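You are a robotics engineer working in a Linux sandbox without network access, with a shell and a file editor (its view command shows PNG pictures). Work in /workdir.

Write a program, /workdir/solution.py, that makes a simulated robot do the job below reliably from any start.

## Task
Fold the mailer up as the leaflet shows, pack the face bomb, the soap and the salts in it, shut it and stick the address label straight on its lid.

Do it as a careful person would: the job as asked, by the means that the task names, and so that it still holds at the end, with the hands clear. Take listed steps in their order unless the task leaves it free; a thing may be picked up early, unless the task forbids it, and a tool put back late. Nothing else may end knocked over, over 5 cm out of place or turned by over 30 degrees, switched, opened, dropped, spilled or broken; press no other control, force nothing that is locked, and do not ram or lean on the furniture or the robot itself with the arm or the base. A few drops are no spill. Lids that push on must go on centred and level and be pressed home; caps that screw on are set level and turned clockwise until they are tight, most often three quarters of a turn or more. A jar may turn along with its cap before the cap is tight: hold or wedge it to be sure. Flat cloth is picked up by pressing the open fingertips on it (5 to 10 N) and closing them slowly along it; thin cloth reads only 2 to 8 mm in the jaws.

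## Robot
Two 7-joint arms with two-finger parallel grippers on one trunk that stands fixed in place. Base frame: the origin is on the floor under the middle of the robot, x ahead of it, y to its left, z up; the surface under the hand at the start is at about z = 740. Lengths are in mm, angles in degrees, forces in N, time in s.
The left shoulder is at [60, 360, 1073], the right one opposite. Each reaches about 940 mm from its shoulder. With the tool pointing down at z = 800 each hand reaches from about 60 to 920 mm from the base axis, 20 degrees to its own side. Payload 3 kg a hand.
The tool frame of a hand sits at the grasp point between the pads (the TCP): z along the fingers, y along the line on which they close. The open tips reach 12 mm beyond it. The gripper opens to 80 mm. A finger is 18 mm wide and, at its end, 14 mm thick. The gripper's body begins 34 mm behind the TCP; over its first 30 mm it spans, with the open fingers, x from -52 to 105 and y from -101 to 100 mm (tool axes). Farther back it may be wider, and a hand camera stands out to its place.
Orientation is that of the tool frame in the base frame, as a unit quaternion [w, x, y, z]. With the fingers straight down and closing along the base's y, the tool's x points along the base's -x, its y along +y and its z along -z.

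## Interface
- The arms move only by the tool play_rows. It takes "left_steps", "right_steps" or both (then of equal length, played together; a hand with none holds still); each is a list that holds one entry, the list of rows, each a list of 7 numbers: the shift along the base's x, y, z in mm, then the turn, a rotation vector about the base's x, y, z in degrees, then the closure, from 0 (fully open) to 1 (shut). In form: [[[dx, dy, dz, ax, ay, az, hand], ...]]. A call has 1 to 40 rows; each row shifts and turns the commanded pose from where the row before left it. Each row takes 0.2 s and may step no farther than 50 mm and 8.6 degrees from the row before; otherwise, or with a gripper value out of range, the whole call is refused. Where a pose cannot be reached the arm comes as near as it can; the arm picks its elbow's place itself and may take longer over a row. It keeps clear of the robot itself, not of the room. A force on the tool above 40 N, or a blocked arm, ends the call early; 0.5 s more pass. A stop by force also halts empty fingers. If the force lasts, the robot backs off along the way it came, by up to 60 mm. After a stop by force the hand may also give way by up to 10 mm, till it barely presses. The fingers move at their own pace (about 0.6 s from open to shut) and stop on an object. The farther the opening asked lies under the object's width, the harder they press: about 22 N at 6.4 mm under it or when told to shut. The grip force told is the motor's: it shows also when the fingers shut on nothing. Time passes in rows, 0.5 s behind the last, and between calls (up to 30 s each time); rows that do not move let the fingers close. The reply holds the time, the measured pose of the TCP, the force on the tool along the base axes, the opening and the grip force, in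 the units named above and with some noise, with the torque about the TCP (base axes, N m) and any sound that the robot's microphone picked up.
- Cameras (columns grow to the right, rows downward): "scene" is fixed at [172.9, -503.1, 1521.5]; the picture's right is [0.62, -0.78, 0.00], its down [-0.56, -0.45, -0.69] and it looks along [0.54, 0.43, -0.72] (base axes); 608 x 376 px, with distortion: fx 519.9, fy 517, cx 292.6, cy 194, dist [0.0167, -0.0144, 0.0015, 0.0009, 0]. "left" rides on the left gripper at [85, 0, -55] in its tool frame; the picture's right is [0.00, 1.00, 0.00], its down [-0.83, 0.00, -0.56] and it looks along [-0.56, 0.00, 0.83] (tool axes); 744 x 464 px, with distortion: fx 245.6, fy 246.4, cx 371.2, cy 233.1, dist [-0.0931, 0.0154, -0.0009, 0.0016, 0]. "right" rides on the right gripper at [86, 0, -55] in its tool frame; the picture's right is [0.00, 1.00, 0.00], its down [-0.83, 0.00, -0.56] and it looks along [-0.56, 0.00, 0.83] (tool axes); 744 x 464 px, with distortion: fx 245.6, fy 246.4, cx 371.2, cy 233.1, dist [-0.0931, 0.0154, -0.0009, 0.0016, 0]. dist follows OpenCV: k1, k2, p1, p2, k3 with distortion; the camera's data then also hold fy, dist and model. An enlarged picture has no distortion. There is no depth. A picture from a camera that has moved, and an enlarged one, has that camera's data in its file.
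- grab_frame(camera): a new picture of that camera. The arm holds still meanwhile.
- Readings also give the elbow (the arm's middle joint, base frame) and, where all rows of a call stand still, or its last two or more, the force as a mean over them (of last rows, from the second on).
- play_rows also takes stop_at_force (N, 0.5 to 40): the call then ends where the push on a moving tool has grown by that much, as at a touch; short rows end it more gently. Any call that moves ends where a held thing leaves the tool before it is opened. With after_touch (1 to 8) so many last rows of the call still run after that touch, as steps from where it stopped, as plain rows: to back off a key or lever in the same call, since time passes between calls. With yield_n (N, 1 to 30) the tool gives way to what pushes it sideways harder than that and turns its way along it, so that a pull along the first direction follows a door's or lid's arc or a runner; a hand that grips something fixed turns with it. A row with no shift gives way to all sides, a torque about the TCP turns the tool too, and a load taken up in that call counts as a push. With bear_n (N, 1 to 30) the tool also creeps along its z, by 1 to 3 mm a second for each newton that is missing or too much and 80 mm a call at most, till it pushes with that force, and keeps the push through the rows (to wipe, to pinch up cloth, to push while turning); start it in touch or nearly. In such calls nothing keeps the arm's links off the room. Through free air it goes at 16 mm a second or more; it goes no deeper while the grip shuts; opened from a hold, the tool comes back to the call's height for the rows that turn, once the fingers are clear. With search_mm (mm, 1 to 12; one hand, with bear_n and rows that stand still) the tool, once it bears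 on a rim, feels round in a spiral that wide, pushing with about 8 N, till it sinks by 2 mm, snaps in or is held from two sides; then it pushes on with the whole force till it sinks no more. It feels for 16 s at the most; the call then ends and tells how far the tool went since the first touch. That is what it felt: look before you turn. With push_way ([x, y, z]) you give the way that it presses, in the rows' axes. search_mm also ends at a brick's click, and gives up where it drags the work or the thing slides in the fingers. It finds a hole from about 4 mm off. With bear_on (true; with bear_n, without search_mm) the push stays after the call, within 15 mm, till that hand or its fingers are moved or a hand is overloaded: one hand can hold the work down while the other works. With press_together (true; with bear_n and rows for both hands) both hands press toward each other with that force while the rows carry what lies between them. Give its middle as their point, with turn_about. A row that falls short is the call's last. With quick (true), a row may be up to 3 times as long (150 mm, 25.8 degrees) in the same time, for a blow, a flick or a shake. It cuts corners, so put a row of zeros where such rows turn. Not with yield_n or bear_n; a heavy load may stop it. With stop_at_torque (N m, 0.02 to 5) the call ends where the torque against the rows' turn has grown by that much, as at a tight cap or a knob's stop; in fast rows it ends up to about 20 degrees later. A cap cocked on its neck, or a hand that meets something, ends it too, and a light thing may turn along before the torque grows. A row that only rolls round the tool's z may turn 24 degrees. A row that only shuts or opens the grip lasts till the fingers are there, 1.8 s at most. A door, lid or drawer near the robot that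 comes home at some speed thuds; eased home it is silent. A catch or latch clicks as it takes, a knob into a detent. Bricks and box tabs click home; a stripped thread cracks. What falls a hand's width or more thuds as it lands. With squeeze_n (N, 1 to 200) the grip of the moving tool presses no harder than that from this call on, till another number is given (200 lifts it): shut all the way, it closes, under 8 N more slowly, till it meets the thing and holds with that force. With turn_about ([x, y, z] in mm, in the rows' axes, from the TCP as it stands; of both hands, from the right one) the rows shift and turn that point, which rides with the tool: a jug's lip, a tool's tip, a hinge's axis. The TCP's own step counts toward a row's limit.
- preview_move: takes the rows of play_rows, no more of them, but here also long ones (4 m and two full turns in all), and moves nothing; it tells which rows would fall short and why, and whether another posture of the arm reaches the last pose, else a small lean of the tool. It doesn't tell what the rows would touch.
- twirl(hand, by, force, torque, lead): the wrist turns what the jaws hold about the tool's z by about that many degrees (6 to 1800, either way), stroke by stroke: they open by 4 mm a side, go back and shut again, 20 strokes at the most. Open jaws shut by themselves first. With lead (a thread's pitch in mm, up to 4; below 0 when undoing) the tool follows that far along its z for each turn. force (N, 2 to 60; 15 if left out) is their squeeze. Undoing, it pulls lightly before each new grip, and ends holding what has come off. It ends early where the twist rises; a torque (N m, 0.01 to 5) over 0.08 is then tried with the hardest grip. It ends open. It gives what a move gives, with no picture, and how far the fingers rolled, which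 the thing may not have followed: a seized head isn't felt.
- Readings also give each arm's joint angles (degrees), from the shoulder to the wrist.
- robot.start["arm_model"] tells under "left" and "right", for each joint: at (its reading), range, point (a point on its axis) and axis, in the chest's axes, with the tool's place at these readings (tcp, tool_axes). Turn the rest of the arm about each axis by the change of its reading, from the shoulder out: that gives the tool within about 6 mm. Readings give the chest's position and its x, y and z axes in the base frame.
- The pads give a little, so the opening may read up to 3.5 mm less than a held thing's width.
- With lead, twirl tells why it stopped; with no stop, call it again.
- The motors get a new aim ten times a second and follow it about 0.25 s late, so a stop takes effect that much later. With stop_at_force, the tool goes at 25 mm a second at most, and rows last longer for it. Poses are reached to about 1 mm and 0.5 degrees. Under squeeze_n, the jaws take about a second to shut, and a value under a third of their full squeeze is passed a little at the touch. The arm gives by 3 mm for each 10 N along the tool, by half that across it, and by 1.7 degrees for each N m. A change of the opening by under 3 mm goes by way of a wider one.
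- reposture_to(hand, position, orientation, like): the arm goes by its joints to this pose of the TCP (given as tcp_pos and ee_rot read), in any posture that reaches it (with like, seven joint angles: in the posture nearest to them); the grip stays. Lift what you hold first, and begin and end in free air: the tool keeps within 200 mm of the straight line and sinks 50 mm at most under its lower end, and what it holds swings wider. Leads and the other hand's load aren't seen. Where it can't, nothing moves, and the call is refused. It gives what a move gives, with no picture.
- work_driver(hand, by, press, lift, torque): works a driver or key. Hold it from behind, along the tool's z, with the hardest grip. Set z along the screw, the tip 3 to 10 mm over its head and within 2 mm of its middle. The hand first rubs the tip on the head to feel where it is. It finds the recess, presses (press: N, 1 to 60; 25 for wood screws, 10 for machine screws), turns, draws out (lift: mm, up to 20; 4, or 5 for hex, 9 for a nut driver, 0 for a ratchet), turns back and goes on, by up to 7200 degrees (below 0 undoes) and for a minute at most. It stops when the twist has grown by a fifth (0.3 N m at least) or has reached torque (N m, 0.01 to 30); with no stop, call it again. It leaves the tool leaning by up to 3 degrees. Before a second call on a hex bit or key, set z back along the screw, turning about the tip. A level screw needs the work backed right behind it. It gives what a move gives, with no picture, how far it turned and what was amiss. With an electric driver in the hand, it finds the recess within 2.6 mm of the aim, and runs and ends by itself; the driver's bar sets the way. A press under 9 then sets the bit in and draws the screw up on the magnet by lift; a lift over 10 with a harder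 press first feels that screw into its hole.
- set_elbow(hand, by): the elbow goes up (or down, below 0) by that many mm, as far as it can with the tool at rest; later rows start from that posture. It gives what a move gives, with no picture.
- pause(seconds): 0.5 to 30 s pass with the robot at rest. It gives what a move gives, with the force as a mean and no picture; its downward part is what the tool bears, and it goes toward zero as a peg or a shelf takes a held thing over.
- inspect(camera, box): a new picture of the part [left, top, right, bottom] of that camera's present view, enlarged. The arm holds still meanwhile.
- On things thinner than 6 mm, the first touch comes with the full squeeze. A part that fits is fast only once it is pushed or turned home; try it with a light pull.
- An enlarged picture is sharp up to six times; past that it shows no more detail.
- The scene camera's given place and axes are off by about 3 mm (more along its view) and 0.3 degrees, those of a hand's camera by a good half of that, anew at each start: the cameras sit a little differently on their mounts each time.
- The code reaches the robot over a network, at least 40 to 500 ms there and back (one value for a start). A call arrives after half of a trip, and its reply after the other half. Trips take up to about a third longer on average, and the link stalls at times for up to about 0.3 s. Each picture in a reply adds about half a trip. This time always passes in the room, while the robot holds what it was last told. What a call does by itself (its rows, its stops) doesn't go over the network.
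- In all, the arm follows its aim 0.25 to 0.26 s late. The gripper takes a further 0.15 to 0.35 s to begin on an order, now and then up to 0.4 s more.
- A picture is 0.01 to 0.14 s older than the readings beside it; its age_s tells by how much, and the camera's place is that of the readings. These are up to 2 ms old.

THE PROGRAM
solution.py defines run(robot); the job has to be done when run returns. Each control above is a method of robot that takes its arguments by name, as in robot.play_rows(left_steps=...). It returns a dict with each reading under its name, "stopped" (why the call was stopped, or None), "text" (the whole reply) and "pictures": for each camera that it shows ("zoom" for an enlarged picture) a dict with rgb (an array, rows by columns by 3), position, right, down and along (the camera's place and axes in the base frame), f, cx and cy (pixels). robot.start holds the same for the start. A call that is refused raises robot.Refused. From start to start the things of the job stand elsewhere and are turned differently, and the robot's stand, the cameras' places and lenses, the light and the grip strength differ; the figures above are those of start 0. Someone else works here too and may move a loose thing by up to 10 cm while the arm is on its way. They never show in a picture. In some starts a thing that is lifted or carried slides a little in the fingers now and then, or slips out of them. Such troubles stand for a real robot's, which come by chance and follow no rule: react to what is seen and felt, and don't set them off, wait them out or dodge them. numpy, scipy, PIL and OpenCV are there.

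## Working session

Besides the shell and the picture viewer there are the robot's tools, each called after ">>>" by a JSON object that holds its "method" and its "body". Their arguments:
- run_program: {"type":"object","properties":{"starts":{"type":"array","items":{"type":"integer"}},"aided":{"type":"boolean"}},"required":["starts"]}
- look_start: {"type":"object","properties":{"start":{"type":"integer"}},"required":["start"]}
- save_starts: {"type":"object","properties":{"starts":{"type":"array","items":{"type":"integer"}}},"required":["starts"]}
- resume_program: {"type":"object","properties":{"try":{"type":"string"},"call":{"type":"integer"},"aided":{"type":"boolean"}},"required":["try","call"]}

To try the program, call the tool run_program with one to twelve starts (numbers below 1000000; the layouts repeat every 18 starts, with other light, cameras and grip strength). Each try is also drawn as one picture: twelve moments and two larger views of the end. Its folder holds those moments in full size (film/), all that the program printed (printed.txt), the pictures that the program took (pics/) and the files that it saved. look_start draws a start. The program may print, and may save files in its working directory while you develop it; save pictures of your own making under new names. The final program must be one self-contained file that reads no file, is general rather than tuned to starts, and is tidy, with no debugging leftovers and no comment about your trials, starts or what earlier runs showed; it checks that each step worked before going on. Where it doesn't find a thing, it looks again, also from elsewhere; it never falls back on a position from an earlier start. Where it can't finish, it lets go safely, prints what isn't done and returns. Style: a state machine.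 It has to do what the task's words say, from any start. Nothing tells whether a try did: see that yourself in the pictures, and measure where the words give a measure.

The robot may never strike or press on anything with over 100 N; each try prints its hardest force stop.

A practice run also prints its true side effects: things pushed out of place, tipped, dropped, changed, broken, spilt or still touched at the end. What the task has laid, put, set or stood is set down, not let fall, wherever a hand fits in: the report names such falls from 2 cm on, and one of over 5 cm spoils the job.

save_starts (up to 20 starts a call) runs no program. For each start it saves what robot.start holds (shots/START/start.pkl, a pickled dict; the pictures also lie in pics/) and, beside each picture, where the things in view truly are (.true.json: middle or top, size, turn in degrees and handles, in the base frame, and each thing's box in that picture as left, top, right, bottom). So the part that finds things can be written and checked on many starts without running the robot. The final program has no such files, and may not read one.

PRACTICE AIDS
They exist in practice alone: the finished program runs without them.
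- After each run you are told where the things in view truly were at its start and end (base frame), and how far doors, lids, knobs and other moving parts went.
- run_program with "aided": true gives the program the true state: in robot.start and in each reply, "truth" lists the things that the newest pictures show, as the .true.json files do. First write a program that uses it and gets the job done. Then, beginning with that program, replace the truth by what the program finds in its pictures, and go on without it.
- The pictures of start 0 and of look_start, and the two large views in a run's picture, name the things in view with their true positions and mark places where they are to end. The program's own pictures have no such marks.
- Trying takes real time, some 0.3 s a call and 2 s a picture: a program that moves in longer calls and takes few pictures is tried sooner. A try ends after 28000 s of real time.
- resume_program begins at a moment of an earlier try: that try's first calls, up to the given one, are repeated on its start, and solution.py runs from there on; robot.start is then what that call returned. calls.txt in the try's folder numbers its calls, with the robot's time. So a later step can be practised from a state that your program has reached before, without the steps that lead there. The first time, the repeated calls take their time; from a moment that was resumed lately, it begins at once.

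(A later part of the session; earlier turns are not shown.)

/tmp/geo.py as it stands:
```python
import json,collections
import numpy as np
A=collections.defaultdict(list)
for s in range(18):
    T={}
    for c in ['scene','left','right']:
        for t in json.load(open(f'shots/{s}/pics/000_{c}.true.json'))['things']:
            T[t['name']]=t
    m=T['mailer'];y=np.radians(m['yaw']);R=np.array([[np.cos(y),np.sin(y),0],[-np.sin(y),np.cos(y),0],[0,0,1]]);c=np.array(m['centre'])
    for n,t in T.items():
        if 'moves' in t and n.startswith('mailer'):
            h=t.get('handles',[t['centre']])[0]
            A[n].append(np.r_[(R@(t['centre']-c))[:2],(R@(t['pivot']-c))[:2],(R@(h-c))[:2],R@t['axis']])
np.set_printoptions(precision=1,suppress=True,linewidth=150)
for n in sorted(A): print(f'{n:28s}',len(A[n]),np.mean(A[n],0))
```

```bash
cd /workdir; cat dev/f1.py; echo ------; cat dev/p1.py; echo ------; cat dev/l1.py; echo -----; cat dev/m.py; echo ----; cat dev/mk; cat last
```

```text
def lift_edge(g,h,E,radius,push,shrink,heel=True,lean=0,roll=1):
    """E: frame with the hinge along its u axis, the free edge at v=radius. roll=+1: wrist rolls to +u."""
    def at(a,inward,dz=0):
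        r=radius-inward; z=1.5+(radius-inward*min(1,a/30))*sin(a)-1.5*cos(a)
        ro=min(23,np.degrees(np.arcsin(min(1,z/34)))); bias=np.interp(z,[12,26],[7,0])*roll
        u=-14*roll; v=r*cos(a)+1.5*sin(a)
        if heel: return E(u,v,z+dz+.4,90+bias,-lean,-ro*roll,at=(-8.7,-14*roll,12.2))
        return E(u,v,z+dz+.4,-90+bias,lean,ro*roll,at=(8.7,14*roll,12.2))
    g.go(h,at(0,-5,50),at(0,-5,6),20,at(0,-5,2.5),4,at(0,-5),at(0,1.5),rest=2)
    pre=1.5
    for _ in range(4):
        F=(E.R.T@g.F(h))[1]
        if F>push-1.5: break
        pre+=(push-F)/3; g.go(h,4,at(0,pre),rest=2)
    g.show('in%.1f'%pre)
    off=E.R@V(0,F/3-pre,0)
    arc=lambda a,dz=0:at(a,np.interp(radius*sin(a),*shrink),dz).by(off)
    g.go(h,*[arc(np.degrees(np.arcsin(z/radius))) for z in(2,4,7,10,13,16,20,23,26)],v=40); g.show('z26')
    return arc
def front_wall(g):
    M=g.frame(); U=32
    hold=M(-10,22,3.3,90,25,w=70,at=TOE)
    g.both({L:[M(-100,0,200,180,w=70),hold.up(100),hold.up(10)],R:[M(80,-150,200)]})
    g.press(L,hold,24,M.R@V(0,4.5,0)); g.grab(R); g.show('hold',L)
    for k in range(2):
        M=g.frame(); E=Frame(*M.P(U,-54,0)[:2],M.yaw+180)
        arc=lift_edge(g,R,E,58,7.5,([0,20,40],[2.5,3.5,1.5]),roll=-1)
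        if g.ang('front wall')>15: break
    else: raise Abort()
    def at(a,r,pitch=0,roll=0,gap=0): return M(U-14,-54-r*cos(a)-(1.5+gap)*sin(a),1.5+r*sin(a)-(1.5+gap)*cos(a),-90,pitch,roll,at=(-8.7,14,12.2))
    g.go(R,at(31,56,8,23),at(37,56,18,23),at(44,55,28,20,1),v=60); g.show('a44')
    g.go(R,at(55,50,33,10,1),at(65,49,35,0),*[at(a,49,35) for a in range(75,126,10)],v=60); g.show('a125')
    g.go(R,at(135,49,33),at(145,50,31),20,at(152,51,30),v=60,rest=2); g.show('over')
    g.pause(20); g.show('held')
    g.go(R,*[at(a,52,35) for a in (130,110,90,70)],M(U,-110,110),v=80); g.show('free')
    g.ease(L,hold.up(80))
def side_hold(g,h,side):
    M=g.frame().mirror(side); hold=M(182,0,3.3,head=0,pitch=22,w=66,at=TOE)
    g.go(h,hold.up(100).by(M.R@V(30*side,0,0)),hold.up(10)); g.press(h,hold,27); g.show('hold',h)
def back_lift(g):
    M=g.frame()
    hold=M(0,-15,3.3,pitch=6,w=70,at=TOE)
    g.both({L:[M(-40,0,120,180,w=70),hold.up(100)],R:[M(240,-100,170),M(240,150,170),M(70,240,100,pitch=8)]})
    g.go(L,hold.up(10))
    g.press(L,hold,18,M.R@V(0,-3,0)); g.grab(L); g.show('hold',L)
    for k in range(2):
        M=g.frame(); E=Frame(*M.P(50,54,0)[:2],M.yaw)
        arc=lift_edge(g,R,E,214,4.5,([0,40,80,120,160],[1.5,2,1.5,.7,-.5]),heel=False,lean=8)
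        g.go(R,*[arc(a) for a in (10,14,18,22,26,30)],v=80); g.show('a30')
        if g.ang('back wall')>15: break
    else: raise Abort()
    g.go(R,*[arc(a) for a in (38,46,54,62,70)],v=150); g.show('a70')
    g.go(R,*[arc(a) for a in (60,50,40,30)],M(70,265,125,pitch=8),M(120,240,220),v=150); g.show('free')
    g.ease(L,hold.up(90),M(-180,-20,120,-135,w=66))
def back_over(g):
    M=g.frame(); U=0
    def at(a,r,pitch=0,drop=0,u=U): return M(u,54+r*cos(a)+1.5*sin(a),1.5+r*sin(a)-1.5*cos(a)-drop,pitch=pitch,at=TOE)
    g.grab('scene'); g.show()
    g.go(R,at(18,228,8,-70,50),at(18,228,8,14,50),60,*[at(a,213,np.interp(a,[30,50],[8,0]),14,50-(a-30)/2) for a in np.linspace(30,90,8)],v=120); g.grab(R); g.show('a90')
    g.go(R,*[at(a,198,(90-a)) for a in (100,110,122)],v=120); g.show('a120')
    g.go(R,at(120,88,-38),v=80); g.show('slid')
    g.go(R,at(130,88,-35),at(140,88,-30),20,at(146,88,-30),v=50,rest=2); g.grab(R); g.show('over')
    g.pause(20); g.show('held')
    back_leave(g)
def back_leave(g):
    M=g.M
    g.go(R,M(0,12,76,pitch=-42),M(10,56,88,pitch=-45),M(110,90,90,pitch=-45),M(200,90,100,pitch=-40),M(210,90,110,-45,20,20),v=120); g.grab('scene'); g.show('free')
def pinch_front(g,h,side):
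    M=g.frame().mirror(side); hold=M(55,-56.5,36,0,26,-4,w=34)
    g.go(h,M(150,-75,100,0,26,-4,w=34),M(55,-75,96,0,26,-4,w=34),hold.up(40),100,hold); g.go(h,hold.grip(0)); g.go(h,10,hold.grip(0).up(-2),rest=2); g.show('pinch',h)
BACK_EAR=[(185,100,55,-42,34,28),(138,100,36,-42,34,28),(141,74,36,-50,35,29),(141,56,36,-62,31,31),(138,38,36,-75,25,32),(131,24,36,-85,23,31),(123,18,37,-97,28,14),(109,19,38,-97,31,8),(95,20,38,-97,31,8),(79,27,37,-98,29,9),(68,40,36,-100,26,9)]
FRONT_EAR=[(134,-85,80,-90,0,0),(134,-85,22,-90,0,0),(137,-56,22,-80,0,4),(135,-44,22,-75,0,8),(128,-30,22,-70,0,12),(117,-20,22,-70,0,14),(103,-16,22,-75,0,14),(88,-18,23,-82,0,14),(74,-29,24,-90,0,14)]
def ears(g,h,side):
    M=g.frame().mirror(side); P=[M(*p) for p in BACK_EAR]
    g.go(h,M(230,0,140,-80,25),M(70,5,140,-90,30),80,M(70,97,140,-90,30),240,M(70,10,130,-90,30),M(200,20,100,-60,30,20),P[0],80,P[1])
    g.go(h,*P[2:],v=60)
    g.pause(8); g.show('held',h)
    g.go(h,*P[9:6:-1],M(135,15,72,-90,30,10),M(134,-30,80,-90,10,5),v=80); g.show('free',h)
    P=[M(*p) for p in FRONT_EAR]
    g.go(h,P[0],100,P[1],60,*P[2:])
    g.pause(8); g.show('held',h)
    g.go(h,*P[7:3:-1],M(135,-25,85),v=80); g.grab(h); g.show('free',h)
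    g.go(h,M(97,30,80,-95,30),40,M(97,32,62,-95,30),15,M(97,26,55,-95,31),M(96,18,49,-95,33),M(96,14,45,-95,33),rest=2); g.show('stood',h); g.pause(10)
    g.go(h,30,M(96,14,62,-95,33),240,M(95,0,80,-95,33),M(150,-25,100)); g.grab(h,'e'); g.show()
def side_wall(g,h,side):
    M=g.frame().mirror(side); o=OTHER[h]; hold=g.aim[o]
    def on(a,r,head,pitch,roll,at,w=0): return M(98.2+r*cos(a)+1.5*sin(a),-4,1.5+r*sin(a)-1.5*cos(a),head,pitch,roll,w,at)
    g.both({h:[M(245,-10,90,-20),M(240,-4,15,0,26,at=HEEL)],o:[15,hold.turned(M.P(-110,0,0),M.R[:,1],-5*side).turned(M.P(0,-54,0),M.R[:,0],5).up(14)]}); g.grab(h,'s'+h); g.show('tilt')
    print('    inner z',g.T()['mailer %s inner wall'%h]['centre'][2]-740)
    g.go(h,60,M(212,-4,15,0,26,at=HEEL),rest=2); g.show('under')
    g.both({o:[20,hold],h:[10,M(210,-4,25,0,30,at=HEEL)]},rest=2); g.show('down')
    g.go(h,on(22,110,0,32,0,HEEL),on(30,108,0,32,0,HEEL),on(38,106,0,30,0,HEEL),on(46,106,-30,26,15,(-8.7,7,12.2)),on(54,105,-60,15,24,(-8.7,14,12.2)),on(60,105,-90,0,26,(0,14,12.2)),v=60); g.show('a60')
    W=60; BACK=(0,W/2+14,12.2)
    g.go(h,g.aim[h].grip(W),on(82,105,-90,0,20,BACK,W),on(92,105,-90,0,16,BACK,W),*[M(u,-4,z,-90,0,ro,W,BACK) for u,z,ro in((78,102,12),(60,91,6),(50,77,0))],
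         40,M(93,0,60,w=W),M(93,2,45,w=W),M(94,4,24,-90,6,w=W),v=60); g.grab(h); g.show('p140')
    for w in(36,18): g.go(h,M(94.5,4,24,-90,6,w=w))
    g.clicks=0
    g.go(h,M(94.5,4,24,-90,6),squeeze_n=6); g.show('shut',h)
    g.go(h,8,M(94.5,2,10,-90,6),rest=3); g.show('press',h)
    for _ in range(8):
        home=g.clicks
        g.go(h,g.aim[h].by((g.F(h)-V(0,0,26))/V(4,4,2.5)),v=8,rest=20); g.show('press',h)
        if home: break
    g.go(h,g.aim[h].grip(30),12,g.aim[h].up(12).grip(30),80,M(94.8,-15,100,-90,10,w=30),squeeze_n=200); g.grab(h,'w'+h); g.show('free',h)
def unpinch(g,h,side):
    M=g.M.mirror(side); a=g.aim[h].grip(34)
    g.go(h,10,g.aim[h].up(2),a.up(2),100,a.up(40),240,M(100,-80,110,0,26,w=34),M(200,-70,130,-30,26))
def lid_back(g,h,side):
    M=g.frame().mirror(side)
    g.go(h,M(70,5,140,-90,30),80,M(70,125,140,-90,30),rest=10); g.show('back'); g.go(h,M(70,10,130,-90,30),M(200,-20,160)); g.grab(h); g.show()
------
BASE=Frame(0,0,0)
def wrap(a,m=360): return (a+m/2)%m-m/2
# name: width, height, tip height over the foot, offset, place (u,v,pitch,roll)
GOODS={'face bomb':(46,4,0,(-44,12,8,12)),'soap':(44,6,0,(44,18,12,-12)),'salts':(40,12,-10,(-2,-14,0,0))}
def pack(g,name):
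    width,tip,off,(u,v,pitch,roll)=GOODS[name]; M=g.frame()
    g.go(L,BASE(540,240,200,180,w=80)); g.grab(L,'tray '+name); t=g.T()[name]; yaw=g.T()['order pan']['yaw']
    head=180+wrap(yaw+90-180,180); x,y,_=t['centre']; x-=off*cos(head); y-=off*sin(head)
    at=BASE(x,y,4+tip,head,pitch,w=width+18)
    g.go(L,at.up(80),100,at.up(20),40,at,at.grip(0),rest=1); g.show('grip',L)
    at=at.grip(0); g.go(L,60,at.up(20),200,at.up(90)); g.show('up',L)
    put=M(u,v,3+tip*cos(roll)+width/2*sin(abs(roll)),-90,pitch,roll)
    g.go(L,M(-160,-20,95,-90,pitch),M(u*.5,-10,95,-90,pitch),100,M(u*.8,v,60,-90,pitch,roll),60,put.up(14),v=200); g.show('above',L)
    g.go(L,put.up(-2),v=15,stop_at_force=3); g.show('down',L)
    a=g.aim[L].grip(g.r['left_width']+8); g.go(L,a,rest=1); g.show('open',L)
    g.go(L,40,a.by(M.R@V(-u*.1,-2,22)),100,M(u*.6,-10,80,-90,pitch,w=a.w),240,M(-20,-50,170,-90,10,w=80)); g.grab(L,'box '+name); g.show()
    for n in GOODS:
        if n in g.T(): print('    ',n,f(g.frame().loc(g.T()[n]['centre']),0),g.T()[n]['tilt'])
------
def flap(g):
    pinch_front(g,R,1); M=g.frame(); W=68
    def on(v,z,pitch=25,w=W,u=-25): return M(u,v+W/2,z,180,pitch,w=w)
    g.go(L,M(-120,-20,270,-135,20,w=W),on(130,270),on(130,200)); g.grab(L,'f0'); g.show()
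    g.go(L,on(44,200),v=60); g.show('f0')
    g.go(L,on(22,194),on(8,178),on(3,158),v=50); g.grab(L,'f1'); g.show('f100')
    a=g.aim[R].grip(40); g.go(R,a.up(2),100,M(100,-62,70,0,35,-4,w=40),240,M(200,-70,110,-20,30,w=40)); g.show('gone')
    g.go(L,on(20,152,10,u=-15),on(20,124,0,u=-10),v=40); g.show('f140',L)
    for w in(40,20,10): g.go(L,on(20,124,0,w,-10)); g.show('',L)
    g.pause(8); g.go(L,on(20,124,0,80,-10),60,on(20,200,0,80,-10)); g.grab(L,'f2'); g.show('free',L)
    g.go(L,M(-200,20,220,180,30,w=70))
def pinch_side(g,h,side):
    M=g.frame().mirror(side); hold=M(95,-32,38,-90,20,w=44)
    g.go(h,M(170,-50,110,-70,20,w=44),hold.up(50),100,hold,hold.grip(0),10,hold.grip(0).up(-2),rest=2); g.show('pinch',h)
def leave_side(g,h,side):
    a=g.aim[h].grip(44); g.go(h,a,100,a.up(40),240,g.M.mirror(side)(200,-60,130,-70,20,w=44))
def wing(g,h,side,shut):
    M=g.frame().mirror(side); W=70
    def on(u,v,w=W): return M(u,v+W/2,121,0,78,w=w)
    g.go(h,M(210,60,170,0,50,w=W),on(170,100),100,on(122,100)); g.grab(h,'g0'+h); g.show('',h)
    g.go(h,on(122,50),on(113,26),v=60); g.show('',h)
    g.go(h,on(100,14),on(86,10),v=60); g.show('',h)
    g.go(h,on(55,16),v=60); g.grab(h,'g1'+h); g.show('',h)
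    for w in(40,shut): g.go(h,on(55,16,w)); g.show('',h)
    g.pause(8); g.go(h,on(55,16,80),80,on(160,16,80)); g.grab(h,'g2'+h); g.show('free',h)
    g.go(h,M(210,0,170,0,40,w=44))
def shut(g,h,side):
    M=g.frame().mirror(side)
    def on(a,t=85,pitch=0): return M(10,55-t*cos(a)+1.5*sin(a),59.5+t*sin(a)+1.5*cos(a),-90,pitch,at=TOE)
    g.go(h,M(150,0,240),M(10,130,240),on(130,85,-25)); g.grab(h); g.show()
    for a,p in((90,-25),(70,-15),(55,-8),(40,0),(30,0),(22,0),(12,0),(4,0),(0,0)):
        g.go(h,on(a,85,p),v=50,rest=2); g.show('l%d'%a,h)
        if g.F(h)[2]>12: break
    g.grab(h,'c0'); g.go(h,10,g.aim[h].up(-3),rest=10); g.show('',h)
    g.go(h,30,on(20),on(50),100,M(10,50,220)); g.grab(h,'c1'); g.show('free',h)
-----
def main(g):
    side_wall(g,R,1); unpinch(g,L,-1); g.show(); pinch_front(g,R,1); ears(g,L,-1); side_wall(g,L,-1); lid_back(g,L,-1); unpinch(g,R,1)
    g.go(R,g.M(280,-60,200))
    for n in GOODS: pack(g,n)
    print('LID'); flap(g); pinch_side(g,R,1); wing(g,L,-1,20); leave_side(g,R,1); pinch_side(g,L,-1); wing(g,R,1,16); leave_side(g,L,-1); shut(g,R,1)
----
#!/usr/bin/env python3
"""mk a.py b.py [@run:call] -> solution.py"""
import sys,pickle,glob,os
os.chdir('/workdir/dev'); out=''
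for a in sys.argv[1:]:
    if a[0]=='@':
        run,n=a[1:].split(':'); d=glob.glob(f'/workdir/runs/{int(run):03d}_*')[0]
        e=[e for e in pickle.load(open(d+'/S.pkl','rb'))['log'] if e['n']==int(n)][0]
        out+='RESUME=%r\n'%{k:e[k] for k in('n','cmd','state') if k in e}; print(os.path.basename(d),n,e.get('clock'))
    else: out+=open(a).read()
open('../solution.py','w').write(out); compile(out,'solution.py','exec')
#!/bin/bash
# last [cols scale names...]: print the newest run's output and build a montage of its pictures
d=$(ls -d /workdir/runs/* | sort -V | tail -1); echo $d; grep -v '^\.\.\.\.' <(cat $d/out.txt $d/printed.txt 2>/dev/null) | cut -c1-260 | tail -${N:-80}
if [ $# -gt 2 ]; then c=$1; s=$2; shift; shift; cd $d; python3 /workdir/mont.py /workdir/pics/m.png $c $s $(for n in "$@"; do ls $n.png; done); fi
```

```bash
cd /workdir; cat dev/geo.py; echo ------; cat dev/tch.py; echo ------; echo ----; cat dev/ortho.py
```

```text
"""local geometry: blank panels, hand SDF, clearance, drawing"""
import numpy as np, cv2
from scipy.spatial.transform import Rotation as Rot
def V(*a): return np.array(a,float)
def rot(ax,deg):
    a={'x':(1,0,0),'y':(0,1,0),'z':(0,0,1)}[ax] if isinstance(ax,str) else ax
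    a=np.array(a,float); return Rot.from_rotvec(a/np.linalg.norm(a)*np.radians(deg)).as_matrix()
def rect(u0,u1,v0,v1): return [(u0,v0),(u1,v0),(u1,v1),(u0,v1)]
PAN={'base':(None,None,0,rect(-98.2,98.2,-54,54)),
 'front':('base',(0,-1),54,rect(-95,95,-112,-54)),'back':('base',(0,1),54,rect(-95,95,54,112)),
 'lid':('back',(0,1),112,rect(-87,87,112,216.5)),
 'flap':('lid',(0,1),216.5,[(-82.5,216.5),(82.5,216.5),(82.5,248),(77,262),(62.5,268),(-62.5,268),(-77,262),(-82.5,248)])}
for s,n in((1,'R'),(-1,'L')):
    m=lambda P,t=1:[(s*u,t*v) for u,v in P]
    ear=[(95,57),(141,57),(145,61),(144.5,94),(119,108),(95,110)]
    PAN['fe'+n]=('front',(s,0),95,m(ear,-1)); PAN['be'+n]=('back',(s,0),95,m(ear))
    PAN['wing'+n]=('lid',(s,0),87,m([(87,115),(95,116),(103,119),(111,125),(120,134),(129,147),(136,159),(136,193),(87,210)]))
    PAN['out'+n]=('base',(s,0),98.2,m(rect(98.2,156.2,-55.5,55.5)))
    PAN['top'+n]=('out'+n,(s,0),156.2,m(rect(156.2,163,-51.5,51.5)))
    PAN['in'+n]=('top'+n,(s,0),163,m(rect(163,219,-48.3,48.3)))
def places(A):
    T={}
    for n,(p,d,h,_) in PAN.items():
        if p is None: T[n]=(np.eye(3),V(0,0,1.5)); continue
        R=rot((d[1],-d[0],0),A.get(n,0)); c=V(d[0]*h,d[1]*h,0); Rp,tp=T[p]
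        T[n]=(Rp@R,tp+Rp@(c-R@c))
    return T
def _samp(P,st=3):
    P=np.array(P,'f'); g=[(u,v) for u in np.arange(P[:,0].min(),P[:,0].max(),st) for v in np.arange(P[:,1].min(),P[:,1].max(),st) if cv2.pointPolygonTest(P,(float(u),float(v)),False)>0]
    for a,b in zip(P,np.roll(P,-1,0)): g+=list(np.linspace(a,b,int(np.linalg.norm(a-b)/1.5)+2))
    return np.c_[np.array(g),np.zeros(len(g))]
SAMP={n:_samp(p[3]) for n,p in PAN.items()}
def cloud(A): return {n:SAMP[n]@R.T+t for n,(R,t) in places(A).items()}
from scipy.spatial import ConvexHull
import itertools,functools
def box(x,y,z): return list(itertools.product(x,y,z))
def cyl(r,z): return [(r*np.cos(t),r*np.sin(t),k) for t in np.arange(12)*np.pi/6 for k in z]
@functools.lru_cache(None)
def parts(w):
    P={'body':box((-20,20),(-101,101),(-34,))+box((-24,24),(-101,101),(-45,-90))+box((-31,31),(-40,40),(-64,-105)),
       'bbox':box((-52,-30),(-17,17),(-45,-80)),
       'cam':[(x,y,z) for y in(-13,13) for x,z in((99,-49),(113,-69),(92,-83),(78,-63))],
       'stub':box((-60,-15),(15,75),(-112,-145)),'brk':box((30,92),(-12,12),(-66,-84)),'l7':cyl(45,(-105,-160)),'l6':cyl(55,(-160,-270))}
    for s in(1,-1): P['f%+d'%s]=[(x,s*(w/2+y),z) for x in(-8.7,8.7) for y,z in((0,12.2),(14,12.2),(26,-23),(26,-34),(0,-34))]
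    return {k:(np.array(p,float),np.unique(ConvexHull(p).equations.round(5),axis=0)) for k,p in P.items()}
def orient(head,pitch=0,roll=0): return rot('z',head)@rot('y',pitch)@rot('x',-roll)@np.diag([1.,-1,-1])
def pose(u,v,z,head,pitch=0,roll=0,w=0,at=(0,0,12.2)):
    R=orient(head,pitch,roll); return V(u,v,z)-R@V(*at),R,w
def sd(H,pts):
    q=(pts-H[0])@H[1]; return {k:(q@E[:,:3].T+E[:,3]).max(1).min() for k,(_,E) in parts(round(H[2])).items()}
def hpts(H):
    out=[]
    for P,_ in parts(round(H[2])).values():
        i,j=np.triu_indices(len(P),1); out+=[P[i]*t+P[j]*(1-t) for t in np.linspace(0,1,9)]
    return np.vstack(out)@H[1].T+H[0]
def near(H,A,lim=8,other=None):
    out=[]
    for n,c in cloud(A).items(): out+=[(d-1.5,k,n) for k,d in sd(H,c).items() if d-1.5<lim]
    for k,(P,_) in parts(round(H[2])).items():
        z=(P@H[1].T+H[0])[:,2].min()
        if z<lim: out.append((z,k,'table'))
    if other is not None: out+=[(d,k,'OTHER') for k,d in sd(H,hpts(other)).items() if d<lim+10]
    return ' '.join('%s/%s=%.0f'%(k,n,d) for d,k,n in sorted(out))
def draw(A,Hs,views=((0,0),(90,0),(0,90)),sc=.9,size=400):
    ims=[]
    for az,el in views:
        R=rot('x',el-90)@rot('z',-az); im=np.full((size,size,3),255,np.uint8)
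        px=lambda P:(((P-V(0,0,80))@R.T)[:,:2]*V(sc,-sc)+size/2).astype(np.int32)
        for n,(Rn,t) in places(A).items(): cv2.polylines(im,[px(np.c_[PAN[n][3],np.zeros(len(PAN[n][3]))]@Rn.T+t)],True,(120,60,230))
        for H,c in zip(Hs,itertools.cycle([(200,0,0),(0,140,0),(0,0,0)])):
            for P,_ in parts(round(H[2])).values(): cv2.polylines(im,[cv2.convexHull(px(P@H[1].T+H[0]))],True,c)
        ims.append(im)
    return np.hstack(ims)
def j6(H,M=(548,-18,-97),sh=-360):
    Rm=rot('z',M[2]); z=Rm@H[1][:,2]; P=V(M[0],M[1],740)+Rm@H[0]-207*z; S=V(60,sh,1073)
    n=S-P; n-=z*(n@z); W=P+88*n/np.linalg.norm(n)-S; d=np.linalg.norm(W)
    return np.degrees(np.arccos(W@z/d)-np.arccos(min(1,(392.8**2+d*d-326.6**2)/(2*392.8*d))))-12.1,d
def softclr(H,C,skip):
    m=[]
    for n,c in C:
        s=sd(H,c); m+=[d-1.5 for k,d in s.items() if not(k[0]=='f' and n==skip)]
    m+=[(P@H[1].T+H[0])[:,2].min()-3 for k,(P,_) in parts(0).items() if k[0]!='f']
    return -3*np.log(np.exp(-np.array(m)/3).sum())
------
from geo import *
np.set_printoptions(precision=0,suppress=True)
def touch(A,n,c,nrm,**o):
    pts=cloud(A)[n]
    for d in np.arange(45,-20,-.5):
        H=pose(*(c+d*nrm),**o); s=sd(H,pts)
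        if min(s['f+1'],s['f-1'])<1.5: break
    q=(pts-H[0])@H[1]; dd=np.min([(q@E[:,:3].T+E[:,3]).max(1) for k,(_,E) in parts(round(H[2])).items() if k[0]=='f'],0)
    return c+d*nrm,H,SAMP[n][dd.argmin()][:2]
def rep(H,A,n): return ' '.join(x for x in near(H,A,9).split() if not(x[0]=='f' and '/'+n in x))
if __name__=='__main__':
  for e,hd,pi,z,r in[(-12,-90,0,22,42),(15,-80,0,22,40),(40,-70,0,22,38),(65,-60,0,22,36),(90,-60,0,22,33),(115,-70,0,22,28),(140,-80,0,22,26),(160,-90,0,22,26)]:
    A=dict(front=90,back=78,lid=13,feR=e); t=np.radians(e)
    p,H,k=touch(A,'feR',V(95+r*np.cos(t),-54+r*np.sin(t),z),V(np.sin(t),-np.cos(t),0),head=hd,pitch=pi)
    print(e,p,hd,pi,k,rep(H,A,'feR'))
  for B,e,hd,pi,z,r in[(75,0,0,45,35,42),(90,10,0,45,35,40),(92,35,-15,45,35,34),(92,60,-35,42,33,33),(90,85,-60,36,33,32),(88,110,-80,30,30,28),(85,135,-90,27,28,26),(82,160,-90,27,28,26)]:
    A=dict(front=90,back=B,lid=13,beR=e,feR=0); t=np.radians(e)
    p,H,k=touch(A,'beR',V(95+r*np.cos(t),54-r*np.sin(t),z),V(np.sin(t),np.cos(t),0),head=hd,pitch=pi)
    print(e,p,hd,pi,k,rep(H,A,'beR'))
------
----
import pickle,numpy as np,cv2,json,sys
def proj(p,P):
    d=P-np.array(p['position']); x=d@np.array(p['right']);y=d@np.array(p['down']);z=d@np.array(p['along'])
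    ok=z>1; z=np.where(ok,z,1); x=x/z;y=y/z; r=x*x+y*y
    if p.get('dist') is not None:
        k1,k2,p1,p2,k3=p['dist']; s=1+k1*r+k2*r*r
        x,y=x*s+2*p1*x*y+p2*(r+2*x*x),y*s+p1*(r+2*y*y)+2*p2*x*y
    ok&=r<5
    return np.where(ok,p['f']*x+p['cx'],-1),np.where(ok,p.get('fy',p['f'])*y+p['cy'],-1)
def truth(i):
    T={}
    for c in('scene','left','right'):
        for t in json.load(open(f'/workdir/shots/{i}/pics/000_{c}.true.json'))['things']: T[t['name']]=t
    return T
if __name__=='__main__':
    tiles=[]
    for i in range(18):
        S=pickle.load(open(f'shots/{i}/start.pkl','rb'))
        X,Y=np.meshgrid(np.arange(1150,150,-4.),np.arange(720,-720,-4.),indexing='ij')
        P=np.stack([X,Y,X*0+740],-1); out=np.zeros(X.shape+(3,),np.uint8)
        for c in('scene','right','left'):
            p=S['pictures'][c]; u,v=proj(p,P); im=cv2.remap(p['rgb'],u.astype('f'),v.astype('f'),1)
            h,w=p['rgb'].shape[:2]
            m=(u>0)&(u<w-1)&(v>0)&(v<(h-1 if c=='scene' else 250))
            out[m]=im[m]
        for x in(300,400,500): cv2.line(out,(0,(1150-x)//4),(20,(1150-x)//4),(255,255,0))
        cv2.putText(out,str(i),(5,20),0,.7,(255,255,0),2); tiles.append(out)
    tiles+=[tiles[0]*0]*2
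    cv2.imwrite('pics/m.png',np.vstack([np.hstack(tiles[i:i+4]) for i in range(0,20,4)])[...,::-1])
```

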